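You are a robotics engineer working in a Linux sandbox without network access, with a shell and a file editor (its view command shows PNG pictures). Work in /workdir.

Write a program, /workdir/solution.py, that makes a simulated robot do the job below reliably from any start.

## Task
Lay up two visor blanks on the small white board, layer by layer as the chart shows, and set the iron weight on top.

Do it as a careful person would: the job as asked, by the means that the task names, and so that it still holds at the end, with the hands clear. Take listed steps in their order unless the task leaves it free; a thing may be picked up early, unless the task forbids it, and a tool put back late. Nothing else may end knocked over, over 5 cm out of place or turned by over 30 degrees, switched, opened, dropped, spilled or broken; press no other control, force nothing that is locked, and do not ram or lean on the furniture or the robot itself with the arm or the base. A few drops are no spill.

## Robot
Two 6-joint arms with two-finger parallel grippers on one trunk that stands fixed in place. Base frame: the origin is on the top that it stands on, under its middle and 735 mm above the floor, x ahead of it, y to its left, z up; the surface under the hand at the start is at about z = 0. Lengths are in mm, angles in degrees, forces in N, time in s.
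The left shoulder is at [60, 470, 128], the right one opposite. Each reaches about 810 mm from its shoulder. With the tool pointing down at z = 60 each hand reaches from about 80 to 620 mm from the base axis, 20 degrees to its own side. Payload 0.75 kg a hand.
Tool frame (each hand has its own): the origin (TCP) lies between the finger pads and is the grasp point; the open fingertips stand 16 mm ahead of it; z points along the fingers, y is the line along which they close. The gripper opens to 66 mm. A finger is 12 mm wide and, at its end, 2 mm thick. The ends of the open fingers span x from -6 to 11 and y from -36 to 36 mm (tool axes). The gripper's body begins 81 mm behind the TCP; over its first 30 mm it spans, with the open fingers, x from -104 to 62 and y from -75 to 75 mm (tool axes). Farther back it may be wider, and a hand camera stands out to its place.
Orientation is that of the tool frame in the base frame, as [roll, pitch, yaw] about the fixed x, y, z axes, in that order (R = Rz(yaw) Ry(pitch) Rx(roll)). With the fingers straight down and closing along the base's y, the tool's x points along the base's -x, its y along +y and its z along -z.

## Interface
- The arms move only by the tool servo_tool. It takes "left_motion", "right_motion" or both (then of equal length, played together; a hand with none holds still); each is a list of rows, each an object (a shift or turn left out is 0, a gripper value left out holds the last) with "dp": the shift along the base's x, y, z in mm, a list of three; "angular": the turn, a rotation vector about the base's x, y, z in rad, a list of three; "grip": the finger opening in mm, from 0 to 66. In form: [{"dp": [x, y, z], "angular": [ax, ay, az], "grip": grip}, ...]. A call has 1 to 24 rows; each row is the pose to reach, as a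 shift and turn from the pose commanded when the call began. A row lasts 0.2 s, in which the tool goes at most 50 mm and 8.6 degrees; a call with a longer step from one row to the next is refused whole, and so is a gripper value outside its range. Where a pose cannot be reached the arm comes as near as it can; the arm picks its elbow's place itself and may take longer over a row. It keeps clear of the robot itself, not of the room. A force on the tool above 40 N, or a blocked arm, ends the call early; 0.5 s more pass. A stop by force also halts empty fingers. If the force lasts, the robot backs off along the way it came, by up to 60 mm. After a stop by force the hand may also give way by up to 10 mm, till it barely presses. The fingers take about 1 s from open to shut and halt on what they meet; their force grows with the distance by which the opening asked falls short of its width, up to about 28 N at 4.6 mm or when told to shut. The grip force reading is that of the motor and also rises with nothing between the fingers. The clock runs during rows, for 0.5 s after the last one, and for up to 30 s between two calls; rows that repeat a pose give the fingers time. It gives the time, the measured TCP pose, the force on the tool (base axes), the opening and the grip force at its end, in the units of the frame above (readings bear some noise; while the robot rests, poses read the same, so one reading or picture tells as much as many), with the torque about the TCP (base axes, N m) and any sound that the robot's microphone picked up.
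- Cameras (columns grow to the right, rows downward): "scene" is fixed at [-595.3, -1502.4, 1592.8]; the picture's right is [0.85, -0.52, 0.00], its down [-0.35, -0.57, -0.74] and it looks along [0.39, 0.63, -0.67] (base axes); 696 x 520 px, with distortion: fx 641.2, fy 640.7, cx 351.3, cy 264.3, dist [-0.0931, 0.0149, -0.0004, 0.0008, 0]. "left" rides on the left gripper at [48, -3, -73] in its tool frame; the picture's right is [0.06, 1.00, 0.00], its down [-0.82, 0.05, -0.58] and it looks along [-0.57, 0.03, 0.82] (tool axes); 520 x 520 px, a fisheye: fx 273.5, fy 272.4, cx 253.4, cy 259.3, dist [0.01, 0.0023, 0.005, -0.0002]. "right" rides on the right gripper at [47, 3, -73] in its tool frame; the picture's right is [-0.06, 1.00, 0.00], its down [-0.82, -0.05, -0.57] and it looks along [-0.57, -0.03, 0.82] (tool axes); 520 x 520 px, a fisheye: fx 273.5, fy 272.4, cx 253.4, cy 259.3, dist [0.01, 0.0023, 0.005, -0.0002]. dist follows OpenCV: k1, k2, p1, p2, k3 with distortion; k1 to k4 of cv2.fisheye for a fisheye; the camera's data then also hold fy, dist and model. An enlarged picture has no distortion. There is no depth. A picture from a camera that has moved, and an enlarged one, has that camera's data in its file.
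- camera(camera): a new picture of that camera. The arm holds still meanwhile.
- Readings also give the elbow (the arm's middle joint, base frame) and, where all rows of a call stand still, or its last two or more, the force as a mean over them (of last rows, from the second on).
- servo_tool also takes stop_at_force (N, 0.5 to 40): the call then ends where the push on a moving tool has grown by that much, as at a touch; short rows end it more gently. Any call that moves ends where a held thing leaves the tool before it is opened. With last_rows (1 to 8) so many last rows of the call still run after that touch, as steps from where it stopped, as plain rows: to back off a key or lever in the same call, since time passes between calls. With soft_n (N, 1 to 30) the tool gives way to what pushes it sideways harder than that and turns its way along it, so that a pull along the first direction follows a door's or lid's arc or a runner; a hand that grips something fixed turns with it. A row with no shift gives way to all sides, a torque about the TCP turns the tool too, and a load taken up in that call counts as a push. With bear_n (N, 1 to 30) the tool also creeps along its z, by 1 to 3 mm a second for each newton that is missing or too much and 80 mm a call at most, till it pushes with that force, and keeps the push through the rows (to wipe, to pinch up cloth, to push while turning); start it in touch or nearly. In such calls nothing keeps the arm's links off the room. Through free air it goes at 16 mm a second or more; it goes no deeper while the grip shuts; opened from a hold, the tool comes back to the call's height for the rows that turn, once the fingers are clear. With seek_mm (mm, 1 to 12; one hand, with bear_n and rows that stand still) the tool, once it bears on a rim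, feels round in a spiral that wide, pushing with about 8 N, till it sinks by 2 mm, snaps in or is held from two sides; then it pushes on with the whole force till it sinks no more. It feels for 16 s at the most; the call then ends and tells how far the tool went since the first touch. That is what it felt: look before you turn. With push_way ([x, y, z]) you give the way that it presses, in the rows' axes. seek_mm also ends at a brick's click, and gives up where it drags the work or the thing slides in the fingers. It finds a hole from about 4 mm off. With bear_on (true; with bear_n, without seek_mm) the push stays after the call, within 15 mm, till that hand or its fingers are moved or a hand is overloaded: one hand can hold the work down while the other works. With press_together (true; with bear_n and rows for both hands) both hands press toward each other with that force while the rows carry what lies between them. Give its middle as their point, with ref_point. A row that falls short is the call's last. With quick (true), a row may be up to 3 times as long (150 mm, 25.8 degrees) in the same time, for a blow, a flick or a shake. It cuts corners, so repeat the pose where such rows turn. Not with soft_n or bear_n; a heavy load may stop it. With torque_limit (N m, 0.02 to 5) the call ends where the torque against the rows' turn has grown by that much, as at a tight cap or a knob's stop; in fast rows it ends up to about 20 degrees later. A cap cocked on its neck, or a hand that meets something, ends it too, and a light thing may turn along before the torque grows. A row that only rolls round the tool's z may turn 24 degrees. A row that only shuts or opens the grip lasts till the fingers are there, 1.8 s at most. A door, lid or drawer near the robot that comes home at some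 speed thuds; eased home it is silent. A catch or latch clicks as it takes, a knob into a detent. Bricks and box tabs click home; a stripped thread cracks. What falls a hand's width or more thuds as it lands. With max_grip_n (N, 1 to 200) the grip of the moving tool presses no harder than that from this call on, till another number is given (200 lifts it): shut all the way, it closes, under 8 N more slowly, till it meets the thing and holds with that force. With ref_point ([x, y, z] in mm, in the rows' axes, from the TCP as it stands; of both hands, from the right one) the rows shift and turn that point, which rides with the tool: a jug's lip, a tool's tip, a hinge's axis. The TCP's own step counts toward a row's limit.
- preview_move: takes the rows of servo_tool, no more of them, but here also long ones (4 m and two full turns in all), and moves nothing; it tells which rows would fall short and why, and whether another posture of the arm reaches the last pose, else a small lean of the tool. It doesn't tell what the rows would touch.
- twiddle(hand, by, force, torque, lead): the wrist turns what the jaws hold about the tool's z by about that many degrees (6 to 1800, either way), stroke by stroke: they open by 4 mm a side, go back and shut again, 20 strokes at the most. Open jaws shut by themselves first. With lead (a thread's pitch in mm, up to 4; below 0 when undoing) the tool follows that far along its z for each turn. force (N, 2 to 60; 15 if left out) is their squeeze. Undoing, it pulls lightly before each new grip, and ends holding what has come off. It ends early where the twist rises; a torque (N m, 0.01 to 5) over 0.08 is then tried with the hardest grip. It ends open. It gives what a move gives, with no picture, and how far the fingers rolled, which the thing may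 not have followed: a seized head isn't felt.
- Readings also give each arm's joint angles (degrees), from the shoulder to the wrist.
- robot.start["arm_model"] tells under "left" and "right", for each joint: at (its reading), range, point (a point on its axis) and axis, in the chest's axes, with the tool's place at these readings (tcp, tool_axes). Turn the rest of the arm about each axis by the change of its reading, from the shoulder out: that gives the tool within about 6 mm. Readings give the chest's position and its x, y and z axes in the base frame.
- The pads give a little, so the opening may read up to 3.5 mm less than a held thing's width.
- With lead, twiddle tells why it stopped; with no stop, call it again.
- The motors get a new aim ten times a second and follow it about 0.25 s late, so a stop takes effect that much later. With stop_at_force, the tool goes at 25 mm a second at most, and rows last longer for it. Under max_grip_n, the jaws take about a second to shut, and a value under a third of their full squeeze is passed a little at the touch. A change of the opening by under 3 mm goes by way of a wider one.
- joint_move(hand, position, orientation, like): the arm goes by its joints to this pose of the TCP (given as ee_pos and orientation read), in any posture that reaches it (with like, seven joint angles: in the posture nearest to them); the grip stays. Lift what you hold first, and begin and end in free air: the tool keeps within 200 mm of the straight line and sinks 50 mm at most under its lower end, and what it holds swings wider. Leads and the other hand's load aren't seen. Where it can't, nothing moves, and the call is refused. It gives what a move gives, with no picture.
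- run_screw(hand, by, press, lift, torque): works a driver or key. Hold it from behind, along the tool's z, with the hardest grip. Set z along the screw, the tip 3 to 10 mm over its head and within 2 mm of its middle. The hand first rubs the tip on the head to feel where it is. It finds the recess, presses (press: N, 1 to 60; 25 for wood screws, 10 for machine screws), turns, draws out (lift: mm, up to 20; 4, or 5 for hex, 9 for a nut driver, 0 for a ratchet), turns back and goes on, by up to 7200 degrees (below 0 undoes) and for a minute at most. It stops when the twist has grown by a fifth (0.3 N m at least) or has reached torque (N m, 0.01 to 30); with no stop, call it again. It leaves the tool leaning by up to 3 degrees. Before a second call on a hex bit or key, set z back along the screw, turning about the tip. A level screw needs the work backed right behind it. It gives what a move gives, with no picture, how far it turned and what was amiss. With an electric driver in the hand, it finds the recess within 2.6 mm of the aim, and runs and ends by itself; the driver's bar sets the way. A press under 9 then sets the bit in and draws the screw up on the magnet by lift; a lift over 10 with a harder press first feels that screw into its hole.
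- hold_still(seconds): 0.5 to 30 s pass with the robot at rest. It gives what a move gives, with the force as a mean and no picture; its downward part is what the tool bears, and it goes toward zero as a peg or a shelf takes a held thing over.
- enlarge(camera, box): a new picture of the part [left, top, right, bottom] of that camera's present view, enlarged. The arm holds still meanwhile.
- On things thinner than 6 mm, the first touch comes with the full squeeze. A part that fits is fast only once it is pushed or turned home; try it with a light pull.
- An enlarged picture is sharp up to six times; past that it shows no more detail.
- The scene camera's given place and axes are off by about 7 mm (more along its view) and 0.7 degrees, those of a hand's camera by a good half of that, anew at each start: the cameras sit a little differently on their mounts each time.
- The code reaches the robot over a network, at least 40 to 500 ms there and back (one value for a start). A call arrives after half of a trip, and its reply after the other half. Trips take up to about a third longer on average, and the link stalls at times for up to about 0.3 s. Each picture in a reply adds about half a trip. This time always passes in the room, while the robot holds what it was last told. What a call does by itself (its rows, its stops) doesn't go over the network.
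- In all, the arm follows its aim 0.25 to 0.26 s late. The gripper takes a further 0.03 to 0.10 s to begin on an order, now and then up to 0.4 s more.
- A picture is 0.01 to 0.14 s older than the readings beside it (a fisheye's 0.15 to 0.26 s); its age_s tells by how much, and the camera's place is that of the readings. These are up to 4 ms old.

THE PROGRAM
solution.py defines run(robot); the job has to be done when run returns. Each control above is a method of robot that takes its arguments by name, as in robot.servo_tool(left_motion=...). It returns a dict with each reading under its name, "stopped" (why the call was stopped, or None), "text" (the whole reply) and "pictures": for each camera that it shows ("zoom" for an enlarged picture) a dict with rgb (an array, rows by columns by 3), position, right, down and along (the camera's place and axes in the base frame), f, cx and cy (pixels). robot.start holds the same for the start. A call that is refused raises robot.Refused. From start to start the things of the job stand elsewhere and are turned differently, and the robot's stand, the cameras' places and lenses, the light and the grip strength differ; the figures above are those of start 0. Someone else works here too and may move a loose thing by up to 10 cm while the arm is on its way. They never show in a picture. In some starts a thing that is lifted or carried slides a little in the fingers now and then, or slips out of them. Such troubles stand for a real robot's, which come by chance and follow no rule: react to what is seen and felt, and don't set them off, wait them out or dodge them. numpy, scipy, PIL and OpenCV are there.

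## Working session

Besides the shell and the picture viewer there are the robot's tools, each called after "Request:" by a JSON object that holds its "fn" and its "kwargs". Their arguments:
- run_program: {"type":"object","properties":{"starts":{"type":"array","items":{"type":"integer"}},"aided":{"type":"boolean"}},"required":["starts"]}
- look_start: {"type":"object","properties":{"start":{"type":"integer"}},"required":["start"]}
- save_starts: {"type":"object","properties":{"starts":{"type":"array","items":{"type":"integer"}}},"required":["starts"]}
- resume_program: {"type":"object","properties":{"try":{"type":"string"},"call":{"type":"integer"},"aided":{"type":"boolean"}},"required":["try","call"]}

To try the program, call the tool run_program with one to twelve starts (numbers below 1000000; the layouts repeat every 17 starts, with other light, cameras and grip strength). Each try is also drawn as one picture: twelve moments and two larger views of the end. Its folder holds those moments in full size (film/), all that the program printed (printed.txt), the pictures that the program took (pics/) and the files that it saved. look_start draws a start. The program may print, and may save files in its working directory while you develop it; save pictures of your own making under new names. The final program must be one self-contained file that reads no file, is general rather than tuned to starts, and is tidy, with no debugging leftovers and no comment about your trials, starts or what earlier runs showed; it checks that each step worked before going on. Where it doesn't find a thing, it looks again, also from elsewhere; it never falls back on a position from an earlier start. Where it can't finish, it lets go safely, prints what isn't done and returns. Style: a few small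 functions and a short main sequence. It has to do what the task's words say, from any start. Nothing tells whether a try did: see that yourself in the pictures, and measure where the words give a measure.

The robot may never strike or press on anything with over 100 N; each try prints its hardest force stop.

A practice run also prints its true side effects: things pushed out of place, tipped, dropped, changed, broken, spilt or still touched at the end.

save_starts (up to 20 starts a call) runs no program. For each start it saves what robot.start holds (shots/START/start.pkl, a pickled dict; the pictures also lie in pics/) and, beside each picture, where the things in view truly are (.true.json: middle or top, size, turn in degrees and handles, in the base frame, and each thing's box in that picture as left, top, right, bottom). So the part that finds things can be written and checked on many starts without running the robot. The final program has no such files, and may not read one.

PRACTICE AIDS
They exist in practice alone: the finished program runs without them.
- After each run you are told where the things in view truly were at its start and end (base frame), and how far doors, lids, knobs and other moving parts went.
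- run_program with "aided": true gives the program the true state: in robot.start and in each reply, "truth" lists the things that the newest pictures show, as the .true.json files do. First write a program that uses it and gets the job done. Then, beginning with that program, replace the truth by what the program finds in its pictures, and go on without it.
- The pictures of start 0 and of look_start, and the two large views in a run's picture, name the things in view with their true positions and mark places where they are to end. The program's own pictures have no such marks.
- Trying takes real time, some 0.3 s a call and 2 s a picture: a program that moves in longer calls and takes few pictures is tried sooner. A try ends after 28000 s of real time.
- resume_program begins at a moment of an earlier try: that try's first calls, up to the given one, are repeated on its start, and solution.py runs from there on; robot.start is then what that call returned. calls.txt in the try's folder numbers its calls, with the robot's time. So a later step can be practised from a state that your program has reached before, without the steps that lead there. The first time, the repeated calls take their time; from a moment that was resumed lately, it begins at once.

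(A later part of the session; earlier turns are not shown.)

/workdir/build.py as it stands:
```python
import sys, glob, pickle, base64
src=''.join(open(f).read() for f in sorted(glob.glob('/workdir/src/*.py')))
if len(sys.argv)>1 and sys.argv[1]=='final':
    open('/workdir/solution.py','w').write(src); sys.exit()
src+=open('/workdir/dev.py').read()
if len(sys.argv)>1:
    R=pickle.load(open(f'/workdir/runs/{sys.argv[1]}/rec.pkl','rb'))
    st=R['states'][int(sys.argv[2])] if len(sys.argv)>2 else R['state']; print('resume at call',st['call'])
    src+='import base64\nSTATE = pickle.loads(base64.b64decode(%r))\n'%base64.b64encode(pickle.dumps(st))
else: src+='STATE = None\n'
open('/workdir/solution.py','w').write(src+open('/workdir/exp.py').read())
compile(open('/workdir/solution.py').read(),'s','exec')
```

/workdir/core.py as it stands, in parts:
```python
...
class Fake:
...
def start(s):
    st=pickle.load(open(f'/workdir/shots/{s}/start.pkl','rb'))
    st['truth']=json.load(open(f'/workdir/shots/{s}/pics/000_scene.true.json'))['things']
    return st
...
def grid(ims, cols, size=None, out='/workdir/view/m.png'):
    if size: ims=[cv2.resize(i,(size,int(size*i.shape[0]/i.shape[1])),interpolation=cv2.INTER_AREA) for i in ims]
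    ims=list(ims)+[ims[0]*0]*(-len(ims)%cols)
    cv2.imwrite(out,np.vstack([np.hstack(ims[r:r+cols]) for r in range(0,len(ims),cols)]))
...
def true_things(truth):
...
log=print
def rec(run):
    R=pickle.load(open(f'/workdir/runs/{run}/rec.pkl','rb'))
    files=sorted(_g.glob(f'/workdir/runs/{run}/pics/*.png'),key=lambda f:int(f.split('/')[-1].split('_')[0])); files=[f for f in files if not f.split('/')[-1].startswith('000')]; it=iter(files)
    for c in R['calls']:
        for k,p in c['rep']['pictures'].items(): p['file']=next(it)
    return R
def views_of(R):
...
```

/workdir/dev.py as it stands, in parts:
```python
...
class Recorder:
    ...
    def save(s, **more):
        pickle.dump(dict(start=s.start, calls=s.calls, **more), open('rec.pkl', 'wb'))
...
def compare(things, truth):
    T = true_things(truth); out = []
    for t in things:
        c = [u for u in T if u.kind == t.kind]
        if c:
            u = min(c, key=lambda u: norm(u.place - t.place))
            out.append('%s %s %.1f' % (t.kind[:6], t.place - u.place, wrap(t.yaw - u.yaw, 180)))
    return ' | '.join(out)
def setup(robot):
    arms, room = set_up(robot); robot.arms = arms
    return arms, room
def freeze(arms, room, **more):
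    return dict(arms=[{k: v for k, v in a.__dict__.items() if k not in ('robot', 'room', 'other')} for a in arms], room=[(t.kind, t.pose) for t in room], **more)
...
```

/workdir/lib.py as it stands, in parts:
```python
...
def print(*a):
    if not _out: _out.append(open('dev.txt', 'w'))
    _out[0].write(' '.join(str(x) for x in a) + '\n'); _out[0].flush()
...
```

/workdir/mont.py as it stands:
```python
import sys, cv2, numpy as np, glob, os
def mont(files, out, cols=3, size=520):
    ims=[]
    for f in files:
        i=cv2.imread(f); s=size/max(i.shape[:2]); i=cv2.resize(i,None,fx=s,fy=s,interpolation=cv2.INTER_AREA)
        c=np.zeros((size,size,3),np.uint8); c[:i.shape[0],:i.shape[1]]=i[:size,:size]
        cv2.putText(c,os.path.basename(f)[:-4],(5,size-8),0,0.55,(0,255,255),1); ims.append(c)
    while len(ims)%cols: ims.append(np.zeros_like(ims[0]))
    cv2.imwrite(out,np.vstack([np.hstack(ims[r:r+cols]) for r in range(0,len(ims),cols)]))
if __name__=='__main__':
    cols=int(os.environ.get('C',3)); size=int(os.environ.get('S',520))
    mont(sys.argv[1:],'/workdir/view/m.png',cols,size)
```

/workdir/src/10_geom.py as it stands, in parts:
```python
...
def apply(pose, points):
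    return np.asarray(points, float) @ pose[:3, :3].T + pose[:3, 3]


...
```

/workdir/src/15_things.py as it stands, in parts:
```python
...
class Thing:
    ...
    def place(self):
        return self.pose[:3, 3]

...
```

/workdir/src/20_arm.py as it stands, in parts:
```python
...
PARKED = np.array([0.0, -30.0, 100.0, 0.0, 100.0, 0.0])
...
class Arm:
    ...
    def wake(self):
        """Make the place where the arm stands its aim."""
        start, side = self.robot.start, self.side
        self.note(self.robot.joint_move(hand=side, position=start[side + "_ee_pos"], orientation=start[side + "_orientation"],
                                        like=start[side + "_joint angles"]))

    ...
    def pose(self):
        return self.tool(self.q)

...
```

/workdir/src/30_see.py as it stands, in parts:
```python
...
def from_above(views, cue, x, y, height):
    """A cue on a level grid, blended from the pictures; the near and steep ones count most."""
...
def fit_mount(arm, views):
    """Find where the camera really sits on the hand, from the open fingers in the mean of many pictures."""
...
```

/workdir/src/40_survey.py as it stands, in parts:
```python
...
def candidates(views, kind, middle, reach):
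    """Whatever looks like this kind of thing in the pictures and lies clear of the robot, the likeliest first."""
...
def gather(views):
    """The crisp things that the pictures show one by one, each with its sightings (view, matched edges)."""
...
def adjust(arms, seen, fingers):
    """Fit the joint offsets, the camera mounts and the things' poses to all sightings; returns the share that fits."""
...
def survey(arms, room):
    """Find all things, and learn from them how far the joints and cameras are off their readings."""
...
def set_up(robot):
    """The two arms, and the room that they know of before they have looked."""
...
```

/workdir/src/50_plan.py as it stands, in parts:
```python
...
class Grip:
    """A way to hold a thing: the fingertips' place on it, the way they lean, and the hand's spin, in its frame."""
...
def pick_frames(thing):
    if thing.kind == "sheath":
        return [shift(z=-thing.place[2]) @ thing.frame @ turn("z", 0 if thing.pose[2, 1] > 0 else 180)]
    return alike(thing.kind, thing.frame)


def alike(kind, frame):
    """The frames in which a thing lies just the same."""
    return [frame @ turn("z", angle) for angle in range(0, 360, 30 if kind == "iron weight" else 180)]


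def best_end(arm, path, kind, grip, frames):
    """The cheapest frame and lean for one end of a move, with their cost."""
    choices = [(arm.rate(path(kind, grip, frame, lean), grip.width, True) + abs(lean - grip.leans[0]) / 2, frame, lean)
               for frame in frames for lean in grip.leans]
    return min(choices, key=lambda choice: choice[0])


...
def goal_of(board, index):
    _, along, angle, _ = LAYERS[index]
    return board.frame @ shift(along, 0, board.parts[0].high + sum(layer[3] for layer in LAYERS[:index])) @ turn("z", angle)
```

View /workdir/view/m.png

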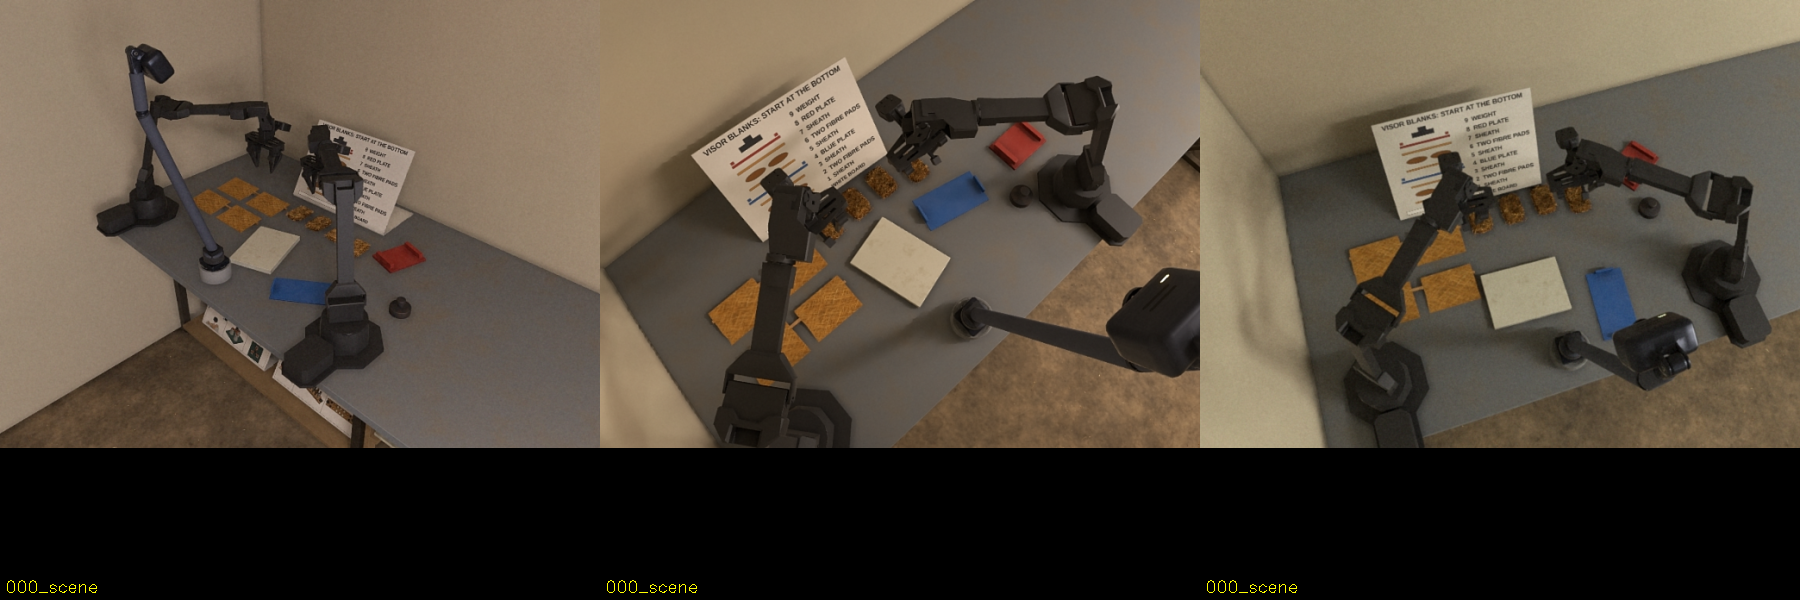

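View /workdir/start0/pics/000_scene.png

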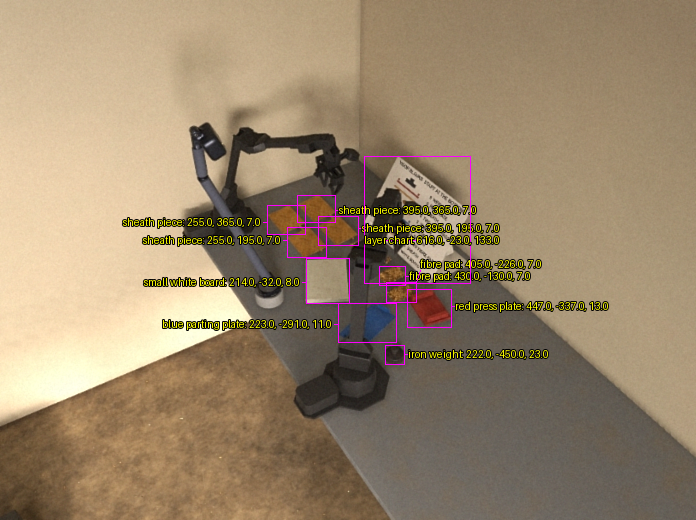

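```bash
cd /workdir && cat > exp.py <<'E'
def run(robot):
    robot = Recorder(robot); arms, room = setup(robot); state = None
    try:
        for arm in arms: arm.wake()
        survey(arms, room)
        log(len(robot.calls), compare(room, robot.start['truth']))
        state = freeze(arms, room, call=len(robot.calls))
    except Exception:
        log(traceback.format_exc())
    robot.save(state=state)
E
python3 build.py
cat > t10.py <<'E'
exec(open('/workdir/core.py').read())
import sys,time
for s in map(int,sys.argv[1:]):
    st=start(s); arms,room=set_up(Fake(st)); T=true_things(st['truth']); room+=T
    room[0].pose[1,3]=max(room[0].place[1],max(t.place[1] for t in T)+220)
    for a in arms: a.reading=PARKED.copy()
    L=arms[0]; board=[t for t in T if t.kind=='white board'][0]; ch=[t for t in T if t.kind=='chart'][0]
    S=sorted([t for t in T if t.kind=='sheath'],key=lambda t:t.place[1]-t.place[0]*3); sh=S[0]
    print('start',s,'board',board.place,round(board.yaw),'chart',ch.place,round(ch.yaw),'sheet',sh.place)
    for t in S: room.remove(t)
    f=pick_frames(sh)[0]
    G=[('x%d k%d'%(x,k),(x,41,3),k-90) for x,k in ((0,0),(-40,0),(-60,0),(-60,15),(-60,30),(-60,45),(-60,60),(-60,75),(-60,90))]+[('side',(-61,8,3),0),('side15',(-61,8,3),-15),('side-15',(-61,8,3),15)]
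    for n,tip,way in G:
        o=n.ljust(10)
        for flip in (90,-90):
            g=Grip(0,tip,way,way+flip,(45,52,38,30),30)
            c=best_end(L,pick_path,'sheath',g,[f]); p=best_end(L,place_path,'sheath',g,alike('sheath',goal_of(board,0))); p3=best_end(L,place_path,'sheath',g,alike('sheath',goal_of(board,3)))
            o+='   | pick %5.0f/%d place %5.0f/%d %5.0f/%d'%(c[0],c[2],p[0],p[2],p3[0],p3[2])
        print(o)
E
python3 t10.py 3 5 6 7 10 16
```

```text
start 3 board [193. -16.   0.] -161 chart [525.06 -27.35   0.  ] -88 sheet [395.11 194.25   5.51]
x0 k0        | pick   inf/45 place    21/30    15/30   | pick   inf/45 place    22/30    16/30
x-40 k0      | pick   inf/45 place    20/30    14/30   | pick   inf/45 place   inf/45   inf/45
x-60 k0      | pick    21/30 place   inf/45   inf/45   | pick    15/30 place   inf/45   inf/45
x-60 k15     | pick   inf/45 place   inf/45   inf/45   | pick    13/30 place   inf/45   inf/45
x-60 k30     | pick   inf/45 place   inf/45   inf/45   | pick     7/45 place   inf/45   inf/45
x-60 k45     | pick     6/45 place   inf/45   inf/45   | pick     5/45 place   inf/45   inf/45
x-60 k60     | pick     5/45 place   inf/45   inf/45   | pick     9/45 place   inf/45   inf/45
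x-60 k75     | pick     5/45 place   inf/45   inf/45   | pick    16/45 place   inf/45   inf/45
x-60 k90     | pick     5/45 place    14/38   inf/45   | pick    24/52 place   inf/45   inf/45
side         | pick     5/45 place     6/45     0/45   | pick    22/52 place    26/52    20/52
side15       | pick     5/45 place    16/30   inf/45   | pick    15/45 place    27/30   inf/45
side-15      | pick     5/45 place     6/45     0/45   | pick    28/52 place   inf/45   inf/45
start 5 board [227.  31.   0.] -164 chart [497.13  58.02   0.  ] -93 sheet [395.11 244.25   5.51]
x0 k0        | pick   inf/45 place    23/30    17/30   | pick   inf/45 place    23/30    17/30
x-40 k0      | pick   inf/45 place    24/30    17/30   | pick   inf/45 place    24/30    17/30
x-60 k0      | pick   inf/45 place    24/30    17/30   | pick   inf/45 place    35/30    29/30
x-60 k15     | pick   inf/45 place    18/30    12/30   | pick    27/30 place   inf/45   inf/45
x-60 k30     | pick   inf/45 place   inf/45    21/30   | pick    26/30 place   inf/45   inf/45
x-60 k45     | pick   inf/45 place   inf/45   inf/45   | pick    13/45 place   inf/45   inf/45
x-60 k60     | pick     9/45 place   inf/45   inf/45   | pick     5/45 place   inf/45   inf/45
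x-60 k75     | pick     5/45 place   inf/45   inf/45   | pick    11/45 place   inf/45   inf/45
x-60 k90     | pick     5/45 place    11/30     8/30   | pick    19/45 place    31/45   inf/45
side         | pick     5/45 place     6/45     2/45   | pick    18/45 place    14/45    12/45
side15       | pick     5/45 place    14/30    13/30   | pick    10/45 place    18/30    18/30
side-15      | pick     5/45 place     6/45     0/45   | pick    23/52 place    23/52    17/52
start 6 board [183.  57.   0.] -92 chart [488.01 116.68   0.  ] -91 sheet [395.11 244.25   5.51]
x0 k0        | pick   inf/45 place     8/38     5/38   | pick   inf/45 place     8/38     4/38
x-40 k0      | pick   inf/45 place     7/45     3/45   | pick   inf/45 place     6/45     3/45
x-60 k0      | pick   inf/45 place     5/45     2/45   | pick   inf/45 place     5/45     2/45
x-60 k15     | pick   inf/45 place     5/45     0/45   | pick   inf/45 place     5/45     0/45
x-60 k30     | pick   inf/45 place     6/45     0/45   | pick   inf/45 place    14/52     8/52
x-60 k45     | pick   inf/45 place     6/45     0/45   | pick   inf/45 place    22/52    17/52
x-60 k60     | pick   inf/45 place     6/45     0/45   | pick   inf/45 place   inf/45   inf/45
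x-60 k75     | pick   inf/45 place     6/45     0/45   | pick   inf/45 place   inf/45   inf/45
x-60 k90     | pick    19/52 place     6/45     0/45   | pick    24/45 place    27/30    17/30
side         | pick    13/38 place    10/45     4/45   | pick    17/45 place    25/30    13/30
side15       | pick   inf/45 place     6/45     0/45   | pick    10/45 place   inf/45   inf/45
side-15      | pick     5/45 place    25/30    18/30   | pick    23/52 place    25/30    18/30
start 7 board [248.  35.   0.] 107 chart [501.37 110.37   0.  ] -95 sheet [395.11 244.25   5.51]
x0 k0        | pick   inf/45 place     5/45     0/45   | pick   inf/45 place    10/45     6/45
x-40 k0      | pick   inf/45 place     5/45     0/45   | pick   inf/45 place     5/45     1/45
x-60 k0      | pick   inf/45 place     5/45     0/45   | pick   inf/45 place     5/45     0/45
x-60 k15     | pick   inf/45 place     5/45     0/45   | pick   inf/45 place    13/52     8/52
x-60 k30     | pick   inf/45 place     6/45     0/45   | pick    30/30 place    22/52    17/52
x-60 k45     | pick   inf/45 place     6/45     0/45   | pick    14/30 place   inf/45   inf/45
x-60 k60     | pick   inf/45 place     6/45     0/45   | pick    13/38 place   inf/45   inf/45
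x-60 k75     | pick   inf/45 place     6/45     0/45   | pick    11/45 place    23/30    15/30
x-60 k90     | pick     8/45 place    20/30    14/30   | pick    19/45 place    21/30    15/30
side         | pick     5/45 place    23/30    16/30   | pick    17/45 place    23/30    17/30
side15       | pick     6/45 place    10/45     4/45   | pick    10/45 place    20/30    10/30
side-15      | pick     5/45 place    24/30    17/30   | pick    23/52 place    23/30    17/30
start 10 board [289.  52.   0.] -84 chart [505.13 148.02   0.  ] -93 sheet [395.11 244.25   5.51]
x0 k0        | pick   inf/45 place    19/30    19/30   | pick   inf/45 place    11/30     8/30
x-40 k0      | pick   inf/45 place    11/30     8/30   | pick   inf/45 place    11/30     8/30
x-60 k0      | pick   inf/45 place    11/30     8/30   | pick   inf/45 place    11/30     8/30
x-60 k15     | pick   inf/45 place     5/45     0/45   | pick   inf/45 place     6/45     2/45
x-60 k30     | pick   inf/45 place     6/45     0/45   | pick   inf/45 place    14/30    11/52
x-60 k45     | pick   inf/45 place     6/45     0/45   | pick    32/30 place    24/52   inf/45
x-60 k60     | pick   inf/45 place     6/45     0/45   | pick    20/38 place   inf/45   inf/45
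x-60 k75     | pick   inf/45 place     6/45     0/45   | pick    13/45 place   inf/45   inf/45
x-60 k90     | pick    24/30 place     6/45     0/45   | pick    19/45 place    24/30    17/30
side         | pick     5/45 place     7/45     1/45   | pick    17/45 place    21/30    13/30
side15       | pick     9/38 place     6/45     0/45   | pick    10/45 place   inf/45   inf/45
side-15      | pick     5/45 place    21/30    14/30   | pick    23/52 place    21/30    15/30
start 16 board [283.  34.   0.] -84 chart [515.06 121.35   0.  ] -92 sheet [395.11 244.25   5.51]
x0 k0        | pick   inf/45 place   inf/45   inf/45   | pick   inf/45 place    14/30    10/30
x-40 k0      | pick   inf/45 place    11/30     9/30   | pick   inf/45 place    11/30     9/30
x-60 k0      | pick   inf/45 place    11/30     8/30   | pick   inf/45 place    11/30     8/30
x-60 k15     | pick   inf/45 place     5/45     0/45   | pick   inf/45 place     8/45     5/45
x-60 k30     | pick   inf/45 place     6/45     0/45   | pick   inf/45 place    19/52    13/52
x-60 k45     | pick   inf/45 place     6/45     0/45   | pick    12/30 place   inf/45   inf/45
x-60 k60     | pick   inf/45 place     6/45     0/45   | pick    12/38 place   inf/45   inf/45
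x-60 k75     | pick   inf/45 place     6/45     0/45   | pick    11/45 place   inf/45   inf/45
x-60 k90     | pick    15/38 place     6/45     0/45   | pick    19/45 place    19/30    13/30
side         | pick     5/45 place     9/45     3/45   | pick    17/45 place    18/30     9/30
side15       | pick     6/45 place     6/45     0/45   | pick    10/45 place   inf/45   inf/45
side-15      | pick     5/45 place    21/30    15/30   | pick    23/52 place    21/30    15/30
```

Request:
{"fn": "run_program", "kwargs": {"starts": [3,6], "aided": true}}

```text
start 3: the program ran to its end; ended at 191 s after 74 calls; force stops 0; side effects: none; picture: runs/011_start3/film.png
truly, at the start (base frame, mm): sheath piece middle [255.0, 195.0, 7.0], its own corners [[305.0, 126.0, 12.0], [305.0, 265.0, 12.0], [207.0, 266.0, 1.0], [206.0, 124.0, 1.0]], 100% lying open; sheath piece middle [255.0, 365.0, 7.0], its own corners [[305.0, 295.0, 12.0], [304.0, 435.0, 12.0], [205.0, 435.0, 1.0], [204.0, 294.0, 1.0]], 100% lying open; sheath piece middle [395.0, 195.0, 7.0], its own corners [[445.0, 124.0, 12.0], [443.0, 264.0, 12.0], [346.0, 264.0, 1.0], [346.0, 125.0, 1.0]], 100% lying open; sheath piece middle [395.0, 365.0, 7.0], its own corners [[445.0, 295.0, 12.0], [444.0, 434.0, 12.0], [344.0, 436.0, 1.0], [344.0, 295.0, 1.0]], 100% lying open; fibre pad middle [430.0, 60.0, 7.0]; fibre pad middle [430.0, -35.0, 7.0]; fibre pad middle [430.0, -130.0, 7.0]; fibre pad middle [405.0, -226.0, 7.0]; blue parting plate middle [130.0, -252.0, 11.0], turned -55.0 degrees; red press plate middle [463.0, -356.0, 13.0], turned -18.0 degrees; iron weight middle [259.0, -508.0, 23.0], turned -70.0 degrees; small white board middle [193.0, -16.0, 8.0], turned -161.0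 degrees; layer chart middle [621.0, -24.0, 133.0], turned -88.0 degrees
truly, at the end (base frame, mm): sheath piece middle [255.0, 195.0, 7.0], its own corners [[305.0, 126.0, 12.0], [305.0, 265.0, 12.0], [207.0, 266.0, 1.0], [206.0, 124.0, 1.0]], 100% lying open; sheath piece middle [255.0, 365.0, 7.0], its own corners [[305.0, 295.0, 12.0], [304.0, 435.0, 12.0], [205.0, 435.0, 1.0], [204.0, 294.0, 1.0]], 100% lying open; sheath piece middle [395.0, 195.0, 7.0], its own corners [[445.0, 124.0, 12.0], [443.0, 264.0, 12.0], [346.0, 264.0, 1.0], [346.0, 125.0, 1.0]], 100% lying open; sheath piece middle [395.0, 365.0, 7.0], its own corners [[445.0, 295.0, 12.0], [444.0, 434.0, 12.0], [344.0, 436.0, 1.0], [344.0, 295.0, 1.0]], 100% lying open; fibre pad middle [430.0, 60.0, 7.0]; fibre pad middle [430.0, -35.0, 7.0]; fibre pad middle [430.0, -130.0, 7.0]; fibre pad middle [405.0, -226.0, 7.0]; blue parting plate middle [130.0, -252.0, 11.0], turned -55.0 degrees; red press plate middle [463.0, -356.0, 13.0], turned -18.0 degrees; iron weight middle [259.0, -508.0, 23.0], turned -70.0 degrees; small white board middle [193.0, -16.0, 8.0], turned -161.0 degrees

start 6: the program ran to its end; ended at 153 s after 65 calls; force stops 0; side effects: none; picture: runs/011_start6/film.png
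truly, at the start (base frame, mm): sheath piece middle [255.0, 245.0, 7.0], its own corners [[305.0, 176.0, 12.0], [305.0, 315.0, 12.0], [207.0, 316.0, 1.0], [206.0, 174.0, 1.0]], 100% lying open; sheath piece middle [255.0, 415.0, 7.0], its own corners [[305.0, 345.0, 12.0], [304.0, 485.0, 12.0], [205.0, 485.0, 1.0], [204.0, 344.0, 1.0]], 100% lying open; sheath piece middle [395.0, 245.0, 7.0], its own corners [[445.0, 174.0, 12.0], [443.0, 314.0, 12.0], [346.0, 314.0, 1.0], [346.0, 175.0, 1.0]], 100% lying open; sheath piece middle [395.0, 415.0, 7.0], its own corners [[445.0, 345.0, 12.0], [444.0, 484.0, 12.0], [344.0, 486.0, 1.0], [344.0, 345.0, 1.0]], 100% lying open; fibre pad middle [430.0, 110.0, 7.0]; fibre pad middle [430.0, 15.0, 7.0]; fibre pad middle [430.0, -80.0, 7.0]; fibre pad middle [405.0, -176.0, 7.0]; blue parting plate middle [85.0, -155.0, 11.0], turned -6.0 degrees; red press plate middle [458.0, -373.0, 13.0], turned -55.0 degrees; iron weight middle [312.0, -361.0, 23.0], turned 3.0 degrees; small white board middle [183.0, 57.0, 8.0], turned -92.0 degrees; layer chart middle [584.0, 115.0, 133.0], turned -91.0 degrees
truly, at the end (base frame, mm): sheath piece middle [255.0, 245.0, 7.0], its own corners [[305.0, 176.0, 12.0], [305.0, 315.0, 12.0], [207.0, 316.0, 1.0], [206.0, 174.0, 1.0]], 100% lying open; sheath piece middle [255.0, 415.0, 7.0], its own corners [[305.0, 345.0, 12.0], [304.0, 485.0, 12.0], [205.0, 485.0, 1.0], [204.0, 344.0, 1.0]], 100% lying open; sheath piece middle [395.0, 245.0, 7.0], its own corners [[445.0, 174.0, 12.0], [443.0, 314.0, 12.0], [346.0, 314.0, 1.0], [346.0, 175.0, 1.0]], 100% lying open; sheath piece middle [395.0, 415.0, 7.0], its own corners [[445.0, 345.0, 12.0], [444.0, 484.0, 12.0], [344.0, 486.0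, 1.0], [344.0, 345.0, 1.0]], 100% lying open; fibre pad middle [430.0, 110.0, 7.0]; fibre pad middle [430.0, 15.0, 7.0]; fibre pad middle [430.0, -80.0, 7.0]; fibre pad middle [405.0, -176.0, 7.0]; blue parting plate middle [85.0, -155.0, 11.0], turned -6.0 degrees; red press plate middle [458.0, -373.0, 13.0], turned -55.0 degrees; iron weight middle [312.0, -361.0, 23.0], turned 3.0 degrees; small white board middle [183.0, 57.0, 8.0], turned -92.0 degrees
```

```bash
cd /workdir && tail -n 20 runs/011*/dev.txt
```

```text
==> runs/011_start3/dev.txt <==
74 white  [-0.3  0.3  0. ] -0.0 | sheath [ 1.3 -0.2  0. ] -0.3 | sheath [ 3.  -0.4  0.4] 0.0 | sheath [ 1.8 -0.1 -0.6] -0.4 | sheath [ 1.5 -1.2 -0.4] -0.4 | fibre  [0.5 1.  0. ] -5.0 | fibre  [0. 0. 0.] 5.0 | fibre  [-0.2 -1.   0. ] 5.0 | fibre  [-0.5  2.   0. ] 5.0 | blue p [-0.3 -0.7  0. ] -0.5 | red pl [-0.6 -1.8  0. ] 0.1 | iron w [3. 0. 0.] 70.0 | chart [ 0.9 -4.6  0. ] 0.0

==> runs/011_start6/dev.txt <==
65 white  [-4.7  2.8  0. ] -0.1 | sheath [-3.9  2.5  0.3] 0.2 | sheath [-3.6  3.8 -2.1] -0.0 | sheath [-3.7  2.  -0.4] 0.3 | sheath [-5.3  2.7 -1.2] 0.1 | fibre  [-4.  6.  0.] 5.0 | fibre  [ 12.5 -17.    0. ] -5.0 | fibre  [-4.2  5.   0. ] -5.0 | fibre  [ 15.5 -12.    0. ] -5.0 | blue p [-1.1 -0.2  0. ] 0.5 | red pl [-2.  -3.8  0. ] -0.7 | iron w [  6. -11.   0.] -3.0 | chart [-602.  -556.7    0. ] 30.0
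```

```bash
cd /workdir && cat t7.py; ls runs/011_start6/pics | head -50; C=5 S=390 python3 mont.py $(ls runs/011_start6/pics/*.png | grep -v /000 | head -15)
```

```text
exec(open('/workdir/core.py').read())
import sys,time
ims=[]
for run in sys.argv[1:]:
    R=rec(run); arms,room,V=views_of(R); tr=R['start'].get('truth') or start(int(run.split('start')[1])%17)['truth']
    first=V[:16]; V=V[:28]; t0=time.time()
    fingers=[fit_mount(a,[v for v in first if v.arm is a]) for a in arms]
    seen=gather(first); print(run,time.time()-t0,adjust(arms,seen,fingers),[a.offset for a in arms],[(t.kind[0],len(s)) for t,s in seen.items()],time.time()-t0)
    things=[]
    for k,n in NEEDED.items():
        c=candidates(first,k,(350,0),620); things+=c[:n]; print('  ',compare(c[:n+1],tr),['%.2f'%t.score for t in c[:n+2]])
    print(time.time()-t0)
    seen={t:sightings(V,t) for t in things if t.kind in CRISP}
    print(adjust(arms,seen,fingers),[a.offset for a in arms]); print(compare(seen,tr),[len(s) for s in seen.values()],time.time()-t0)
    x,y=np.meshgrid(np.arange(700,-50,-4.),np.arange(650,-650,-4.),indexing='ij')
    for cue,h in(('tan',4),('iron',10),('white',8)): ims.append(np.nan_to_num(128+100*from_above(first,cue,x,y,h)).clip(0,255).astype(np.uint8))
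grid(ims,3,640)
000_left.json
000_left.png
000_right.json
000_right.png
000_scene.json
000_scene.png
006_left.json
006_left.png
009_left.json
009_left.png
011_left.json
011_left.png
014_left.json
014_left.png
016_left.json
016_left.png
019_left.json
019_left.png
021_left.json
021_left.png
024_left.json
024_left.png
028_right.json
028_right.png
031_right.json
031_right.png
033_right.json
033_right.png
036_right.json
036_right.png
038_right.json
038_right.png
041_right.json
041_right.png
043_right.json
043_right.png
046_right.json
046_right.png
051_right.json
051_right.png
054_right.json
054_right.png
057_right.json
057_right.png
062_left.json
062_left.png
066_left.json
066_left.png
069_left.json
069_left.png
```

View /workdir/view/m.png

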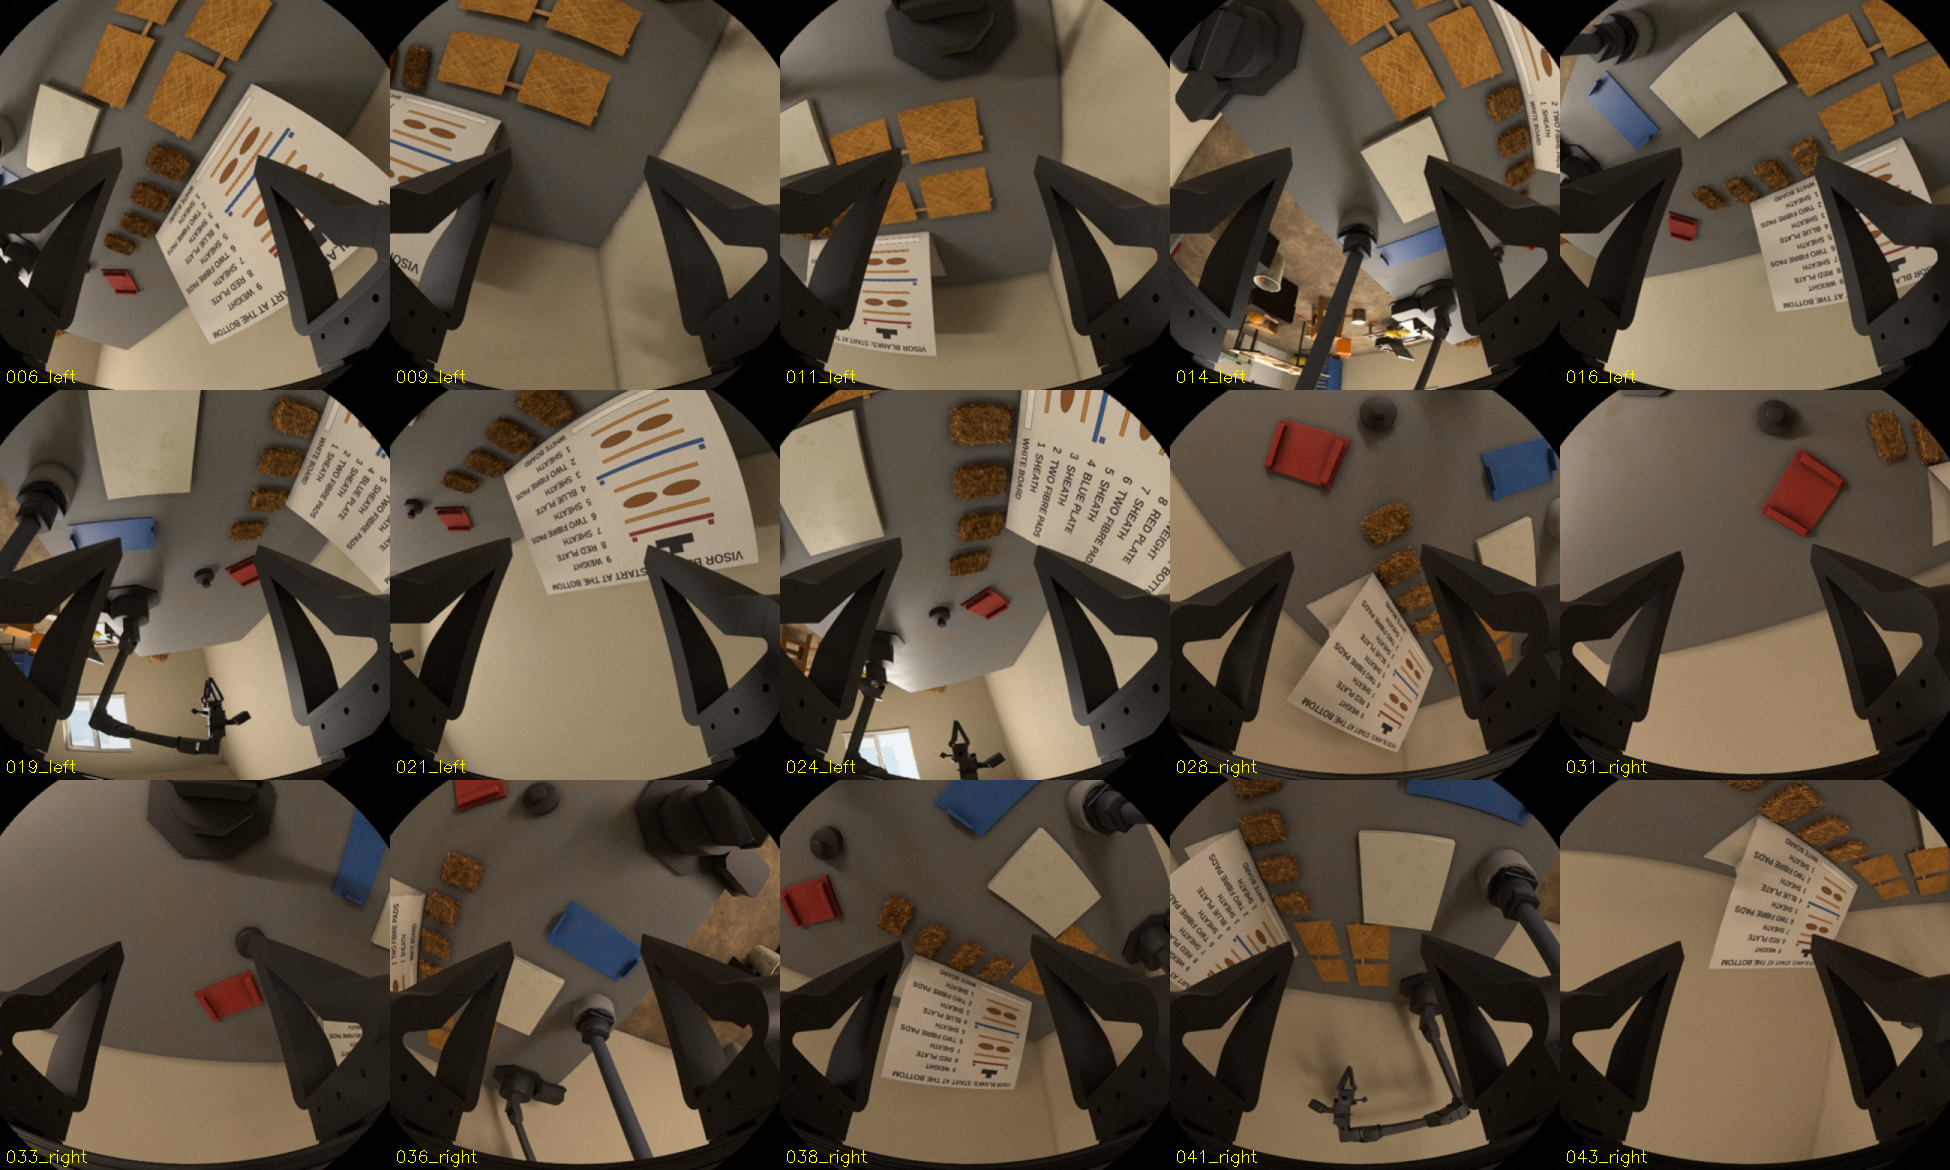

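```bash
cd /workdir && python3 t7.py 011_start6 011_start3
```

```text
011_start6 5.630324363708496 0.9745425616547335 [array([ 0.03,  0.71, -0.27, -1.01,  1.74, -3.26]), array([ 0.06,  0.64, -0.75, -4.61,  0.87,  2.93])] [('w', 4), ('s', 4), ('s', 4), ('s', 4), ('s', 3), ('r', 3), ('b', 1)] 7.62908673286438
   white  [-5. -1.  0.] -3.0 ['0.80']
   sheath [-5.86  2.75 -0.51] 0.2 | sheath [-5.11  7.75 -0.51] -0.4 | sheath [-4.61  1.25 -0.51] 0.0 | sheath [-4.36  5.   -0.51] -0.2 ['0.95', '0.94', '0.91', '0.91']
   fibre  [-4.  6.  0.] 5.0 | fibre  [ 12.5 -17.    0. ] -5.0 | fibre  [-4.25  5.    0.  ] -5.0 | fibre  [ 15.5 -12.    0. ] -5.0 ['0.88', '0.81', '0.78', '0.76']
   blue p [13. -1.  0.] -4.0 ['0.74']
   red pl [  4. -23.   0.] 0.0 ['0.95']
   iron w [  6. -11.   0.] -3.0 | iron w [138. 417.   0.] -3.0 ['0.86', '0.56', '0.54']
   chart [-602.01 -556.68    0.  ] 30.0 ['0.54']
10.55494737625122
0.9294871794871795 [array([ 0.05,  0.22,  0.17, -0.93,  1.32, -3.35]), array([ 1.03,  0.34, -0.42, -3.34,  1.04,  1.64])]
white  [-4.74  2.8   0.  ] -0.1 | sheath [-3.94  2.5   0.29] 0.2 | sheath [-3.64  3.77 -2.08] -0.0 | sheath [-3.7   2.02 -0.37] 0.3 | sheath [-5.32  2.71 -1.16] 0.1 | blue p [-1.08 -0.22  0.  ] 0.5 | red pl [-1.99 -3.81  0.  ] -0.7 [10, 9, 8, 8, 6, 10, 6] 16.576098680496216
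011_start3 5.816150188446045 0.9936781609195402 [array([ 0.18,  0.55, -0.82,  0.51,  0.21,  2.83]), array([ 0.53,  0.1 ,  0.03, -1.93, -0.03,  2.11])] [('s', 6), ('s', 6), ('s', 4), ('s', 3), ('w', 7), ('b', 2), ('r', 4)] 8.124028444290161
   white  [-3.  0.  0.] 1.0 ['0.95']
   sheath [ 2.14  0.75 -0.51] -4.8 | sheath [ 3.39 -0.75 -0.51] 0.0 | sheath [-1.11  1.75 -0.51] -5.4 | sheath [ 3.64 -1.   -0.51] -0.2 ['0.95', '0.92', '0.91', '0.91']
   fibre  [0.5 1.  0. ] -5.0 | fibre  [0. 0. 0.] 5.0 | fibre  [-0.25 -1.    0.  ] 5.0 | fibre  [-0.5  2.   0. ] 5.0 ['0.87', '0.86', '0.85', '0.80']
   blue p [-4.  0.  0.] 0.0 ['0.70']
   red pl [-1.  0.  0.] -2.0 ['0.98']
   iron w [3. 0. 0.] 70.0 ['0.95']
   chart [ 0.94 -4.65  0.  ] 0.0 ['0.71']
11.009692192077637
0.982090524259199 [array([ 0.06,  0.11, -0.15,  0.55, -0.3 ,  2.82]), array([ 0.55,  0.11,  0.08, -2.06, -0.07,  2.26])]
white  [-0.3   0.31  0.  ] -0.0 | sheath [ 1.35 -0.17  0.03] -0.3 | sheath [ 3.01 -0.41  0.43] 0.0 | sheath [ 1.75 -0.14 -0.56] -0.4 | sheath [ 1.53 -1.17 -0.38] -0.4 | blue p [-0.28 -0.67  0.  ] -0.5 | red pl [-0.57 -1.76  0.  ] 0.1 [13, 10, 8, 12, 8, 10, 6] 16.535662412643433
```

View /workdir/view/m.png

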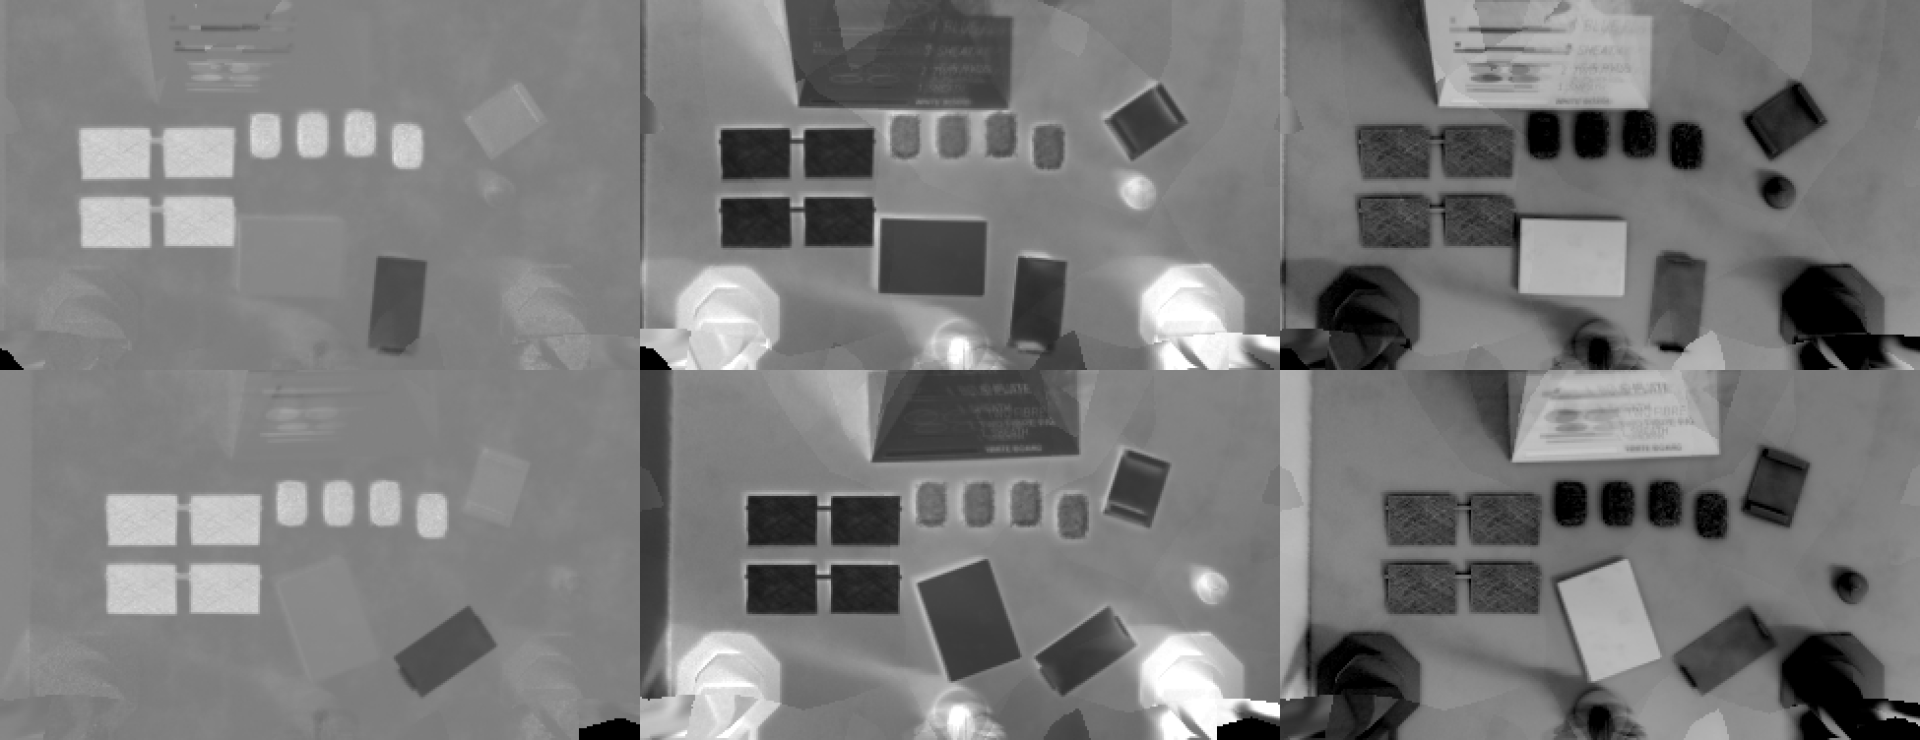

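```bash
cd /workdir && cat > t11.py <<'E'
exec(open('/workdir/core.py').read())
import sys,time
ims=[]
for run in sys.argv[1:]:
    R=rec(run); arms,room,V=views_of(R); tr=R['start'].get('truth'); first=V[:16]
    fingers=[fit_mount(a,[v for v in first if v.arm is a]) for a in arms]
    adjust(arms,gather(first),fingers)
    ch=[t for t in true_things(tr) if t.kind=='chart'][0]
    x,y=np.meshgrid(np.arange(120,-60,-1.),np.arange(-280,280,1.),indexing='ij')
    P=apply(ch.frame,np.stack([y,x,0*x],-1))
    ims.append(np.nan_to_num(128+100*from_above(first,'white',P[...,0],P[...,1],0)).clip(0,255).astype(np.uint8))
    for u in (70,490): cv2.circle(ims[-1],(u,120),3,255,1)
    print(run,ch.place,[('%.2f'%t.score,t.place,t.yaw) for t in candidates(first,'chart',(350,0),620)])
grid(ims,3)
E
python3 t11.py 011_start6 011_start3 009_start0 009_start2 008_start0 007_start4
```

```text
011_start6 [488.01 116.68   0.  ] [('0.54', array([-114., -440.,    0.]), np.float64(-61.0))]
011_start3 [525.06 -27.35   0.  ] [('0.71', array([526., -32.,   0.]), np.float64(-88.0))]
numpy/_core/fromnumeric.py:3860: RuntimeWarning: Mean of empty slice.
  return _methods._mean(a, axis=axis, dtype=dtype,
numpy/_core/_methods.py:144: RuntimeWarning: invalid value encountered in scalar divide
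  ret = ret.dtype.type(ret / rcount)
Traceback (most recent call last):
  File "/workdir/t11.py", line 6, in <module>
    fingers=[fit_mount(a,[v for v in first if v.arm is a]) for a in arms]
             ~~~~~~~~~^^^^^^^^^^^^^^^^^^^^^^^^^^^^^^^^^^^^
  File "/workdir/src/30_see.py", line 146, in fit_mount
    image, view = -np.log(np.mean([np.exp(view.colours.max(2)) for view in views], 0)), views[0]
                                                                                        ~~~~~^^^
IndexError: list index out of range
```

View /workdir/view/m.png

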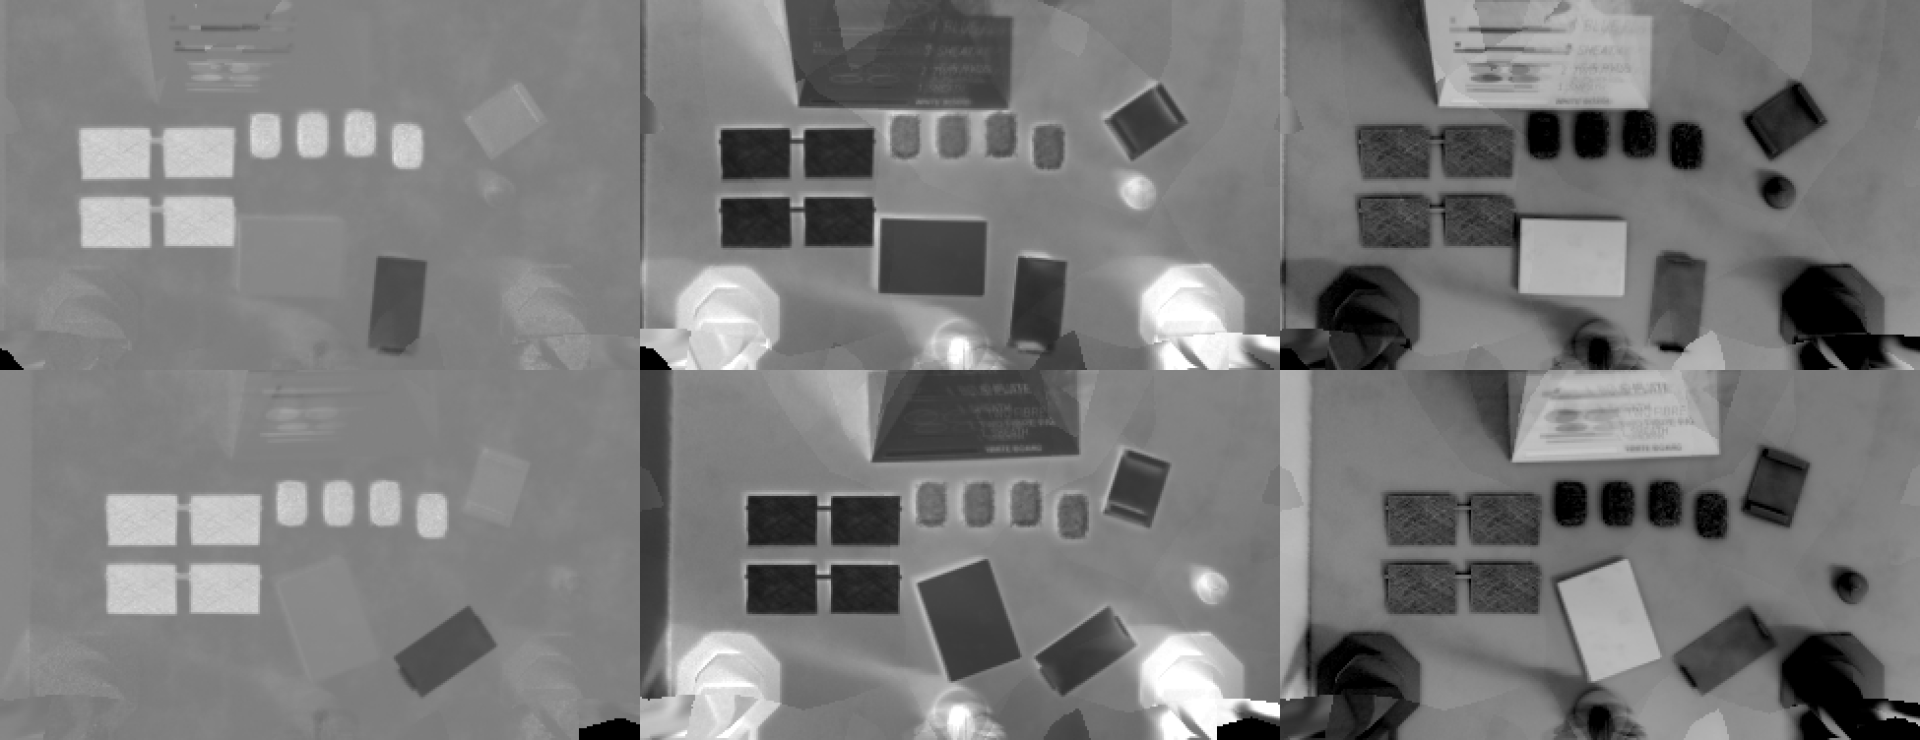

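```bash
cd /workdir && for r in 005_start8 006_start11 006_start5 006_start8 007_start4 008_start0 008_start2 009_start0 009_start2; do echo $r $(ls runs/$r/pics/*.png | wc -l) $(ls runs/$r/*.pkl); done; python3 t11.py 011_start6 011_start3 009_start2 007_start4 006_start5 006_start11
```

```text
005_start8 19 runs/005_start8/log.pkl
006_start11 38 runs/006_start11/log.pkl runs/006_start11/poses.pkl
006_start5 38 runs/006_start5/log.pkl runs/006_start5/poses.pkl
006_start8 38 runs/006_start8/log.pkl runs/006_start8/poses.pkl
007_start4 32 runs/007_start4/rec.pkl
008_start0 6 runs/008_start0/rec.pkl
008_start2 36 runs/008_start2/rec.pkl
009_start0 11 runs/009_start0/rec.pkl
009_start2 31 runs/009_start2/rec.pkl
011_start6 [488.01 116.68   0.  ] [('0.54', array([-114., -440.,    0.]), np.float64(-61.0))]
011_start3 [525.06 -27.35   0.  ] [('0.71', array([526., -32.,   0.]), np.float64(-88.0))]
009_start2 [485.01  51.32   0.  ] [('0.60', array([486.,  48.,   0.]), np.float64(-88.0)), ('0.53', array([-122.,  552.,    0.]), np.float64(-115.0)), ('0.50', array([574.,  56.,   0.]), np.float64(-91.0))]
007_start4 [504.53 151.03   0.  ] [('0.67', array([502., 152.,   0.]), np.float64(-97.0))]Traceback (most recent call last):
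  File "/workdir/t11.py", line 5, in <module>
    R=rec(run); arms,room,V=views_of(R); tr=R['start'].get('truth'); first=V[:16]
  File "<string>", line 50, in rec
FileNotFoundError: [Errno 2] No such file or directory: '/workdir/runs/006_start5/rec.pkl'
```

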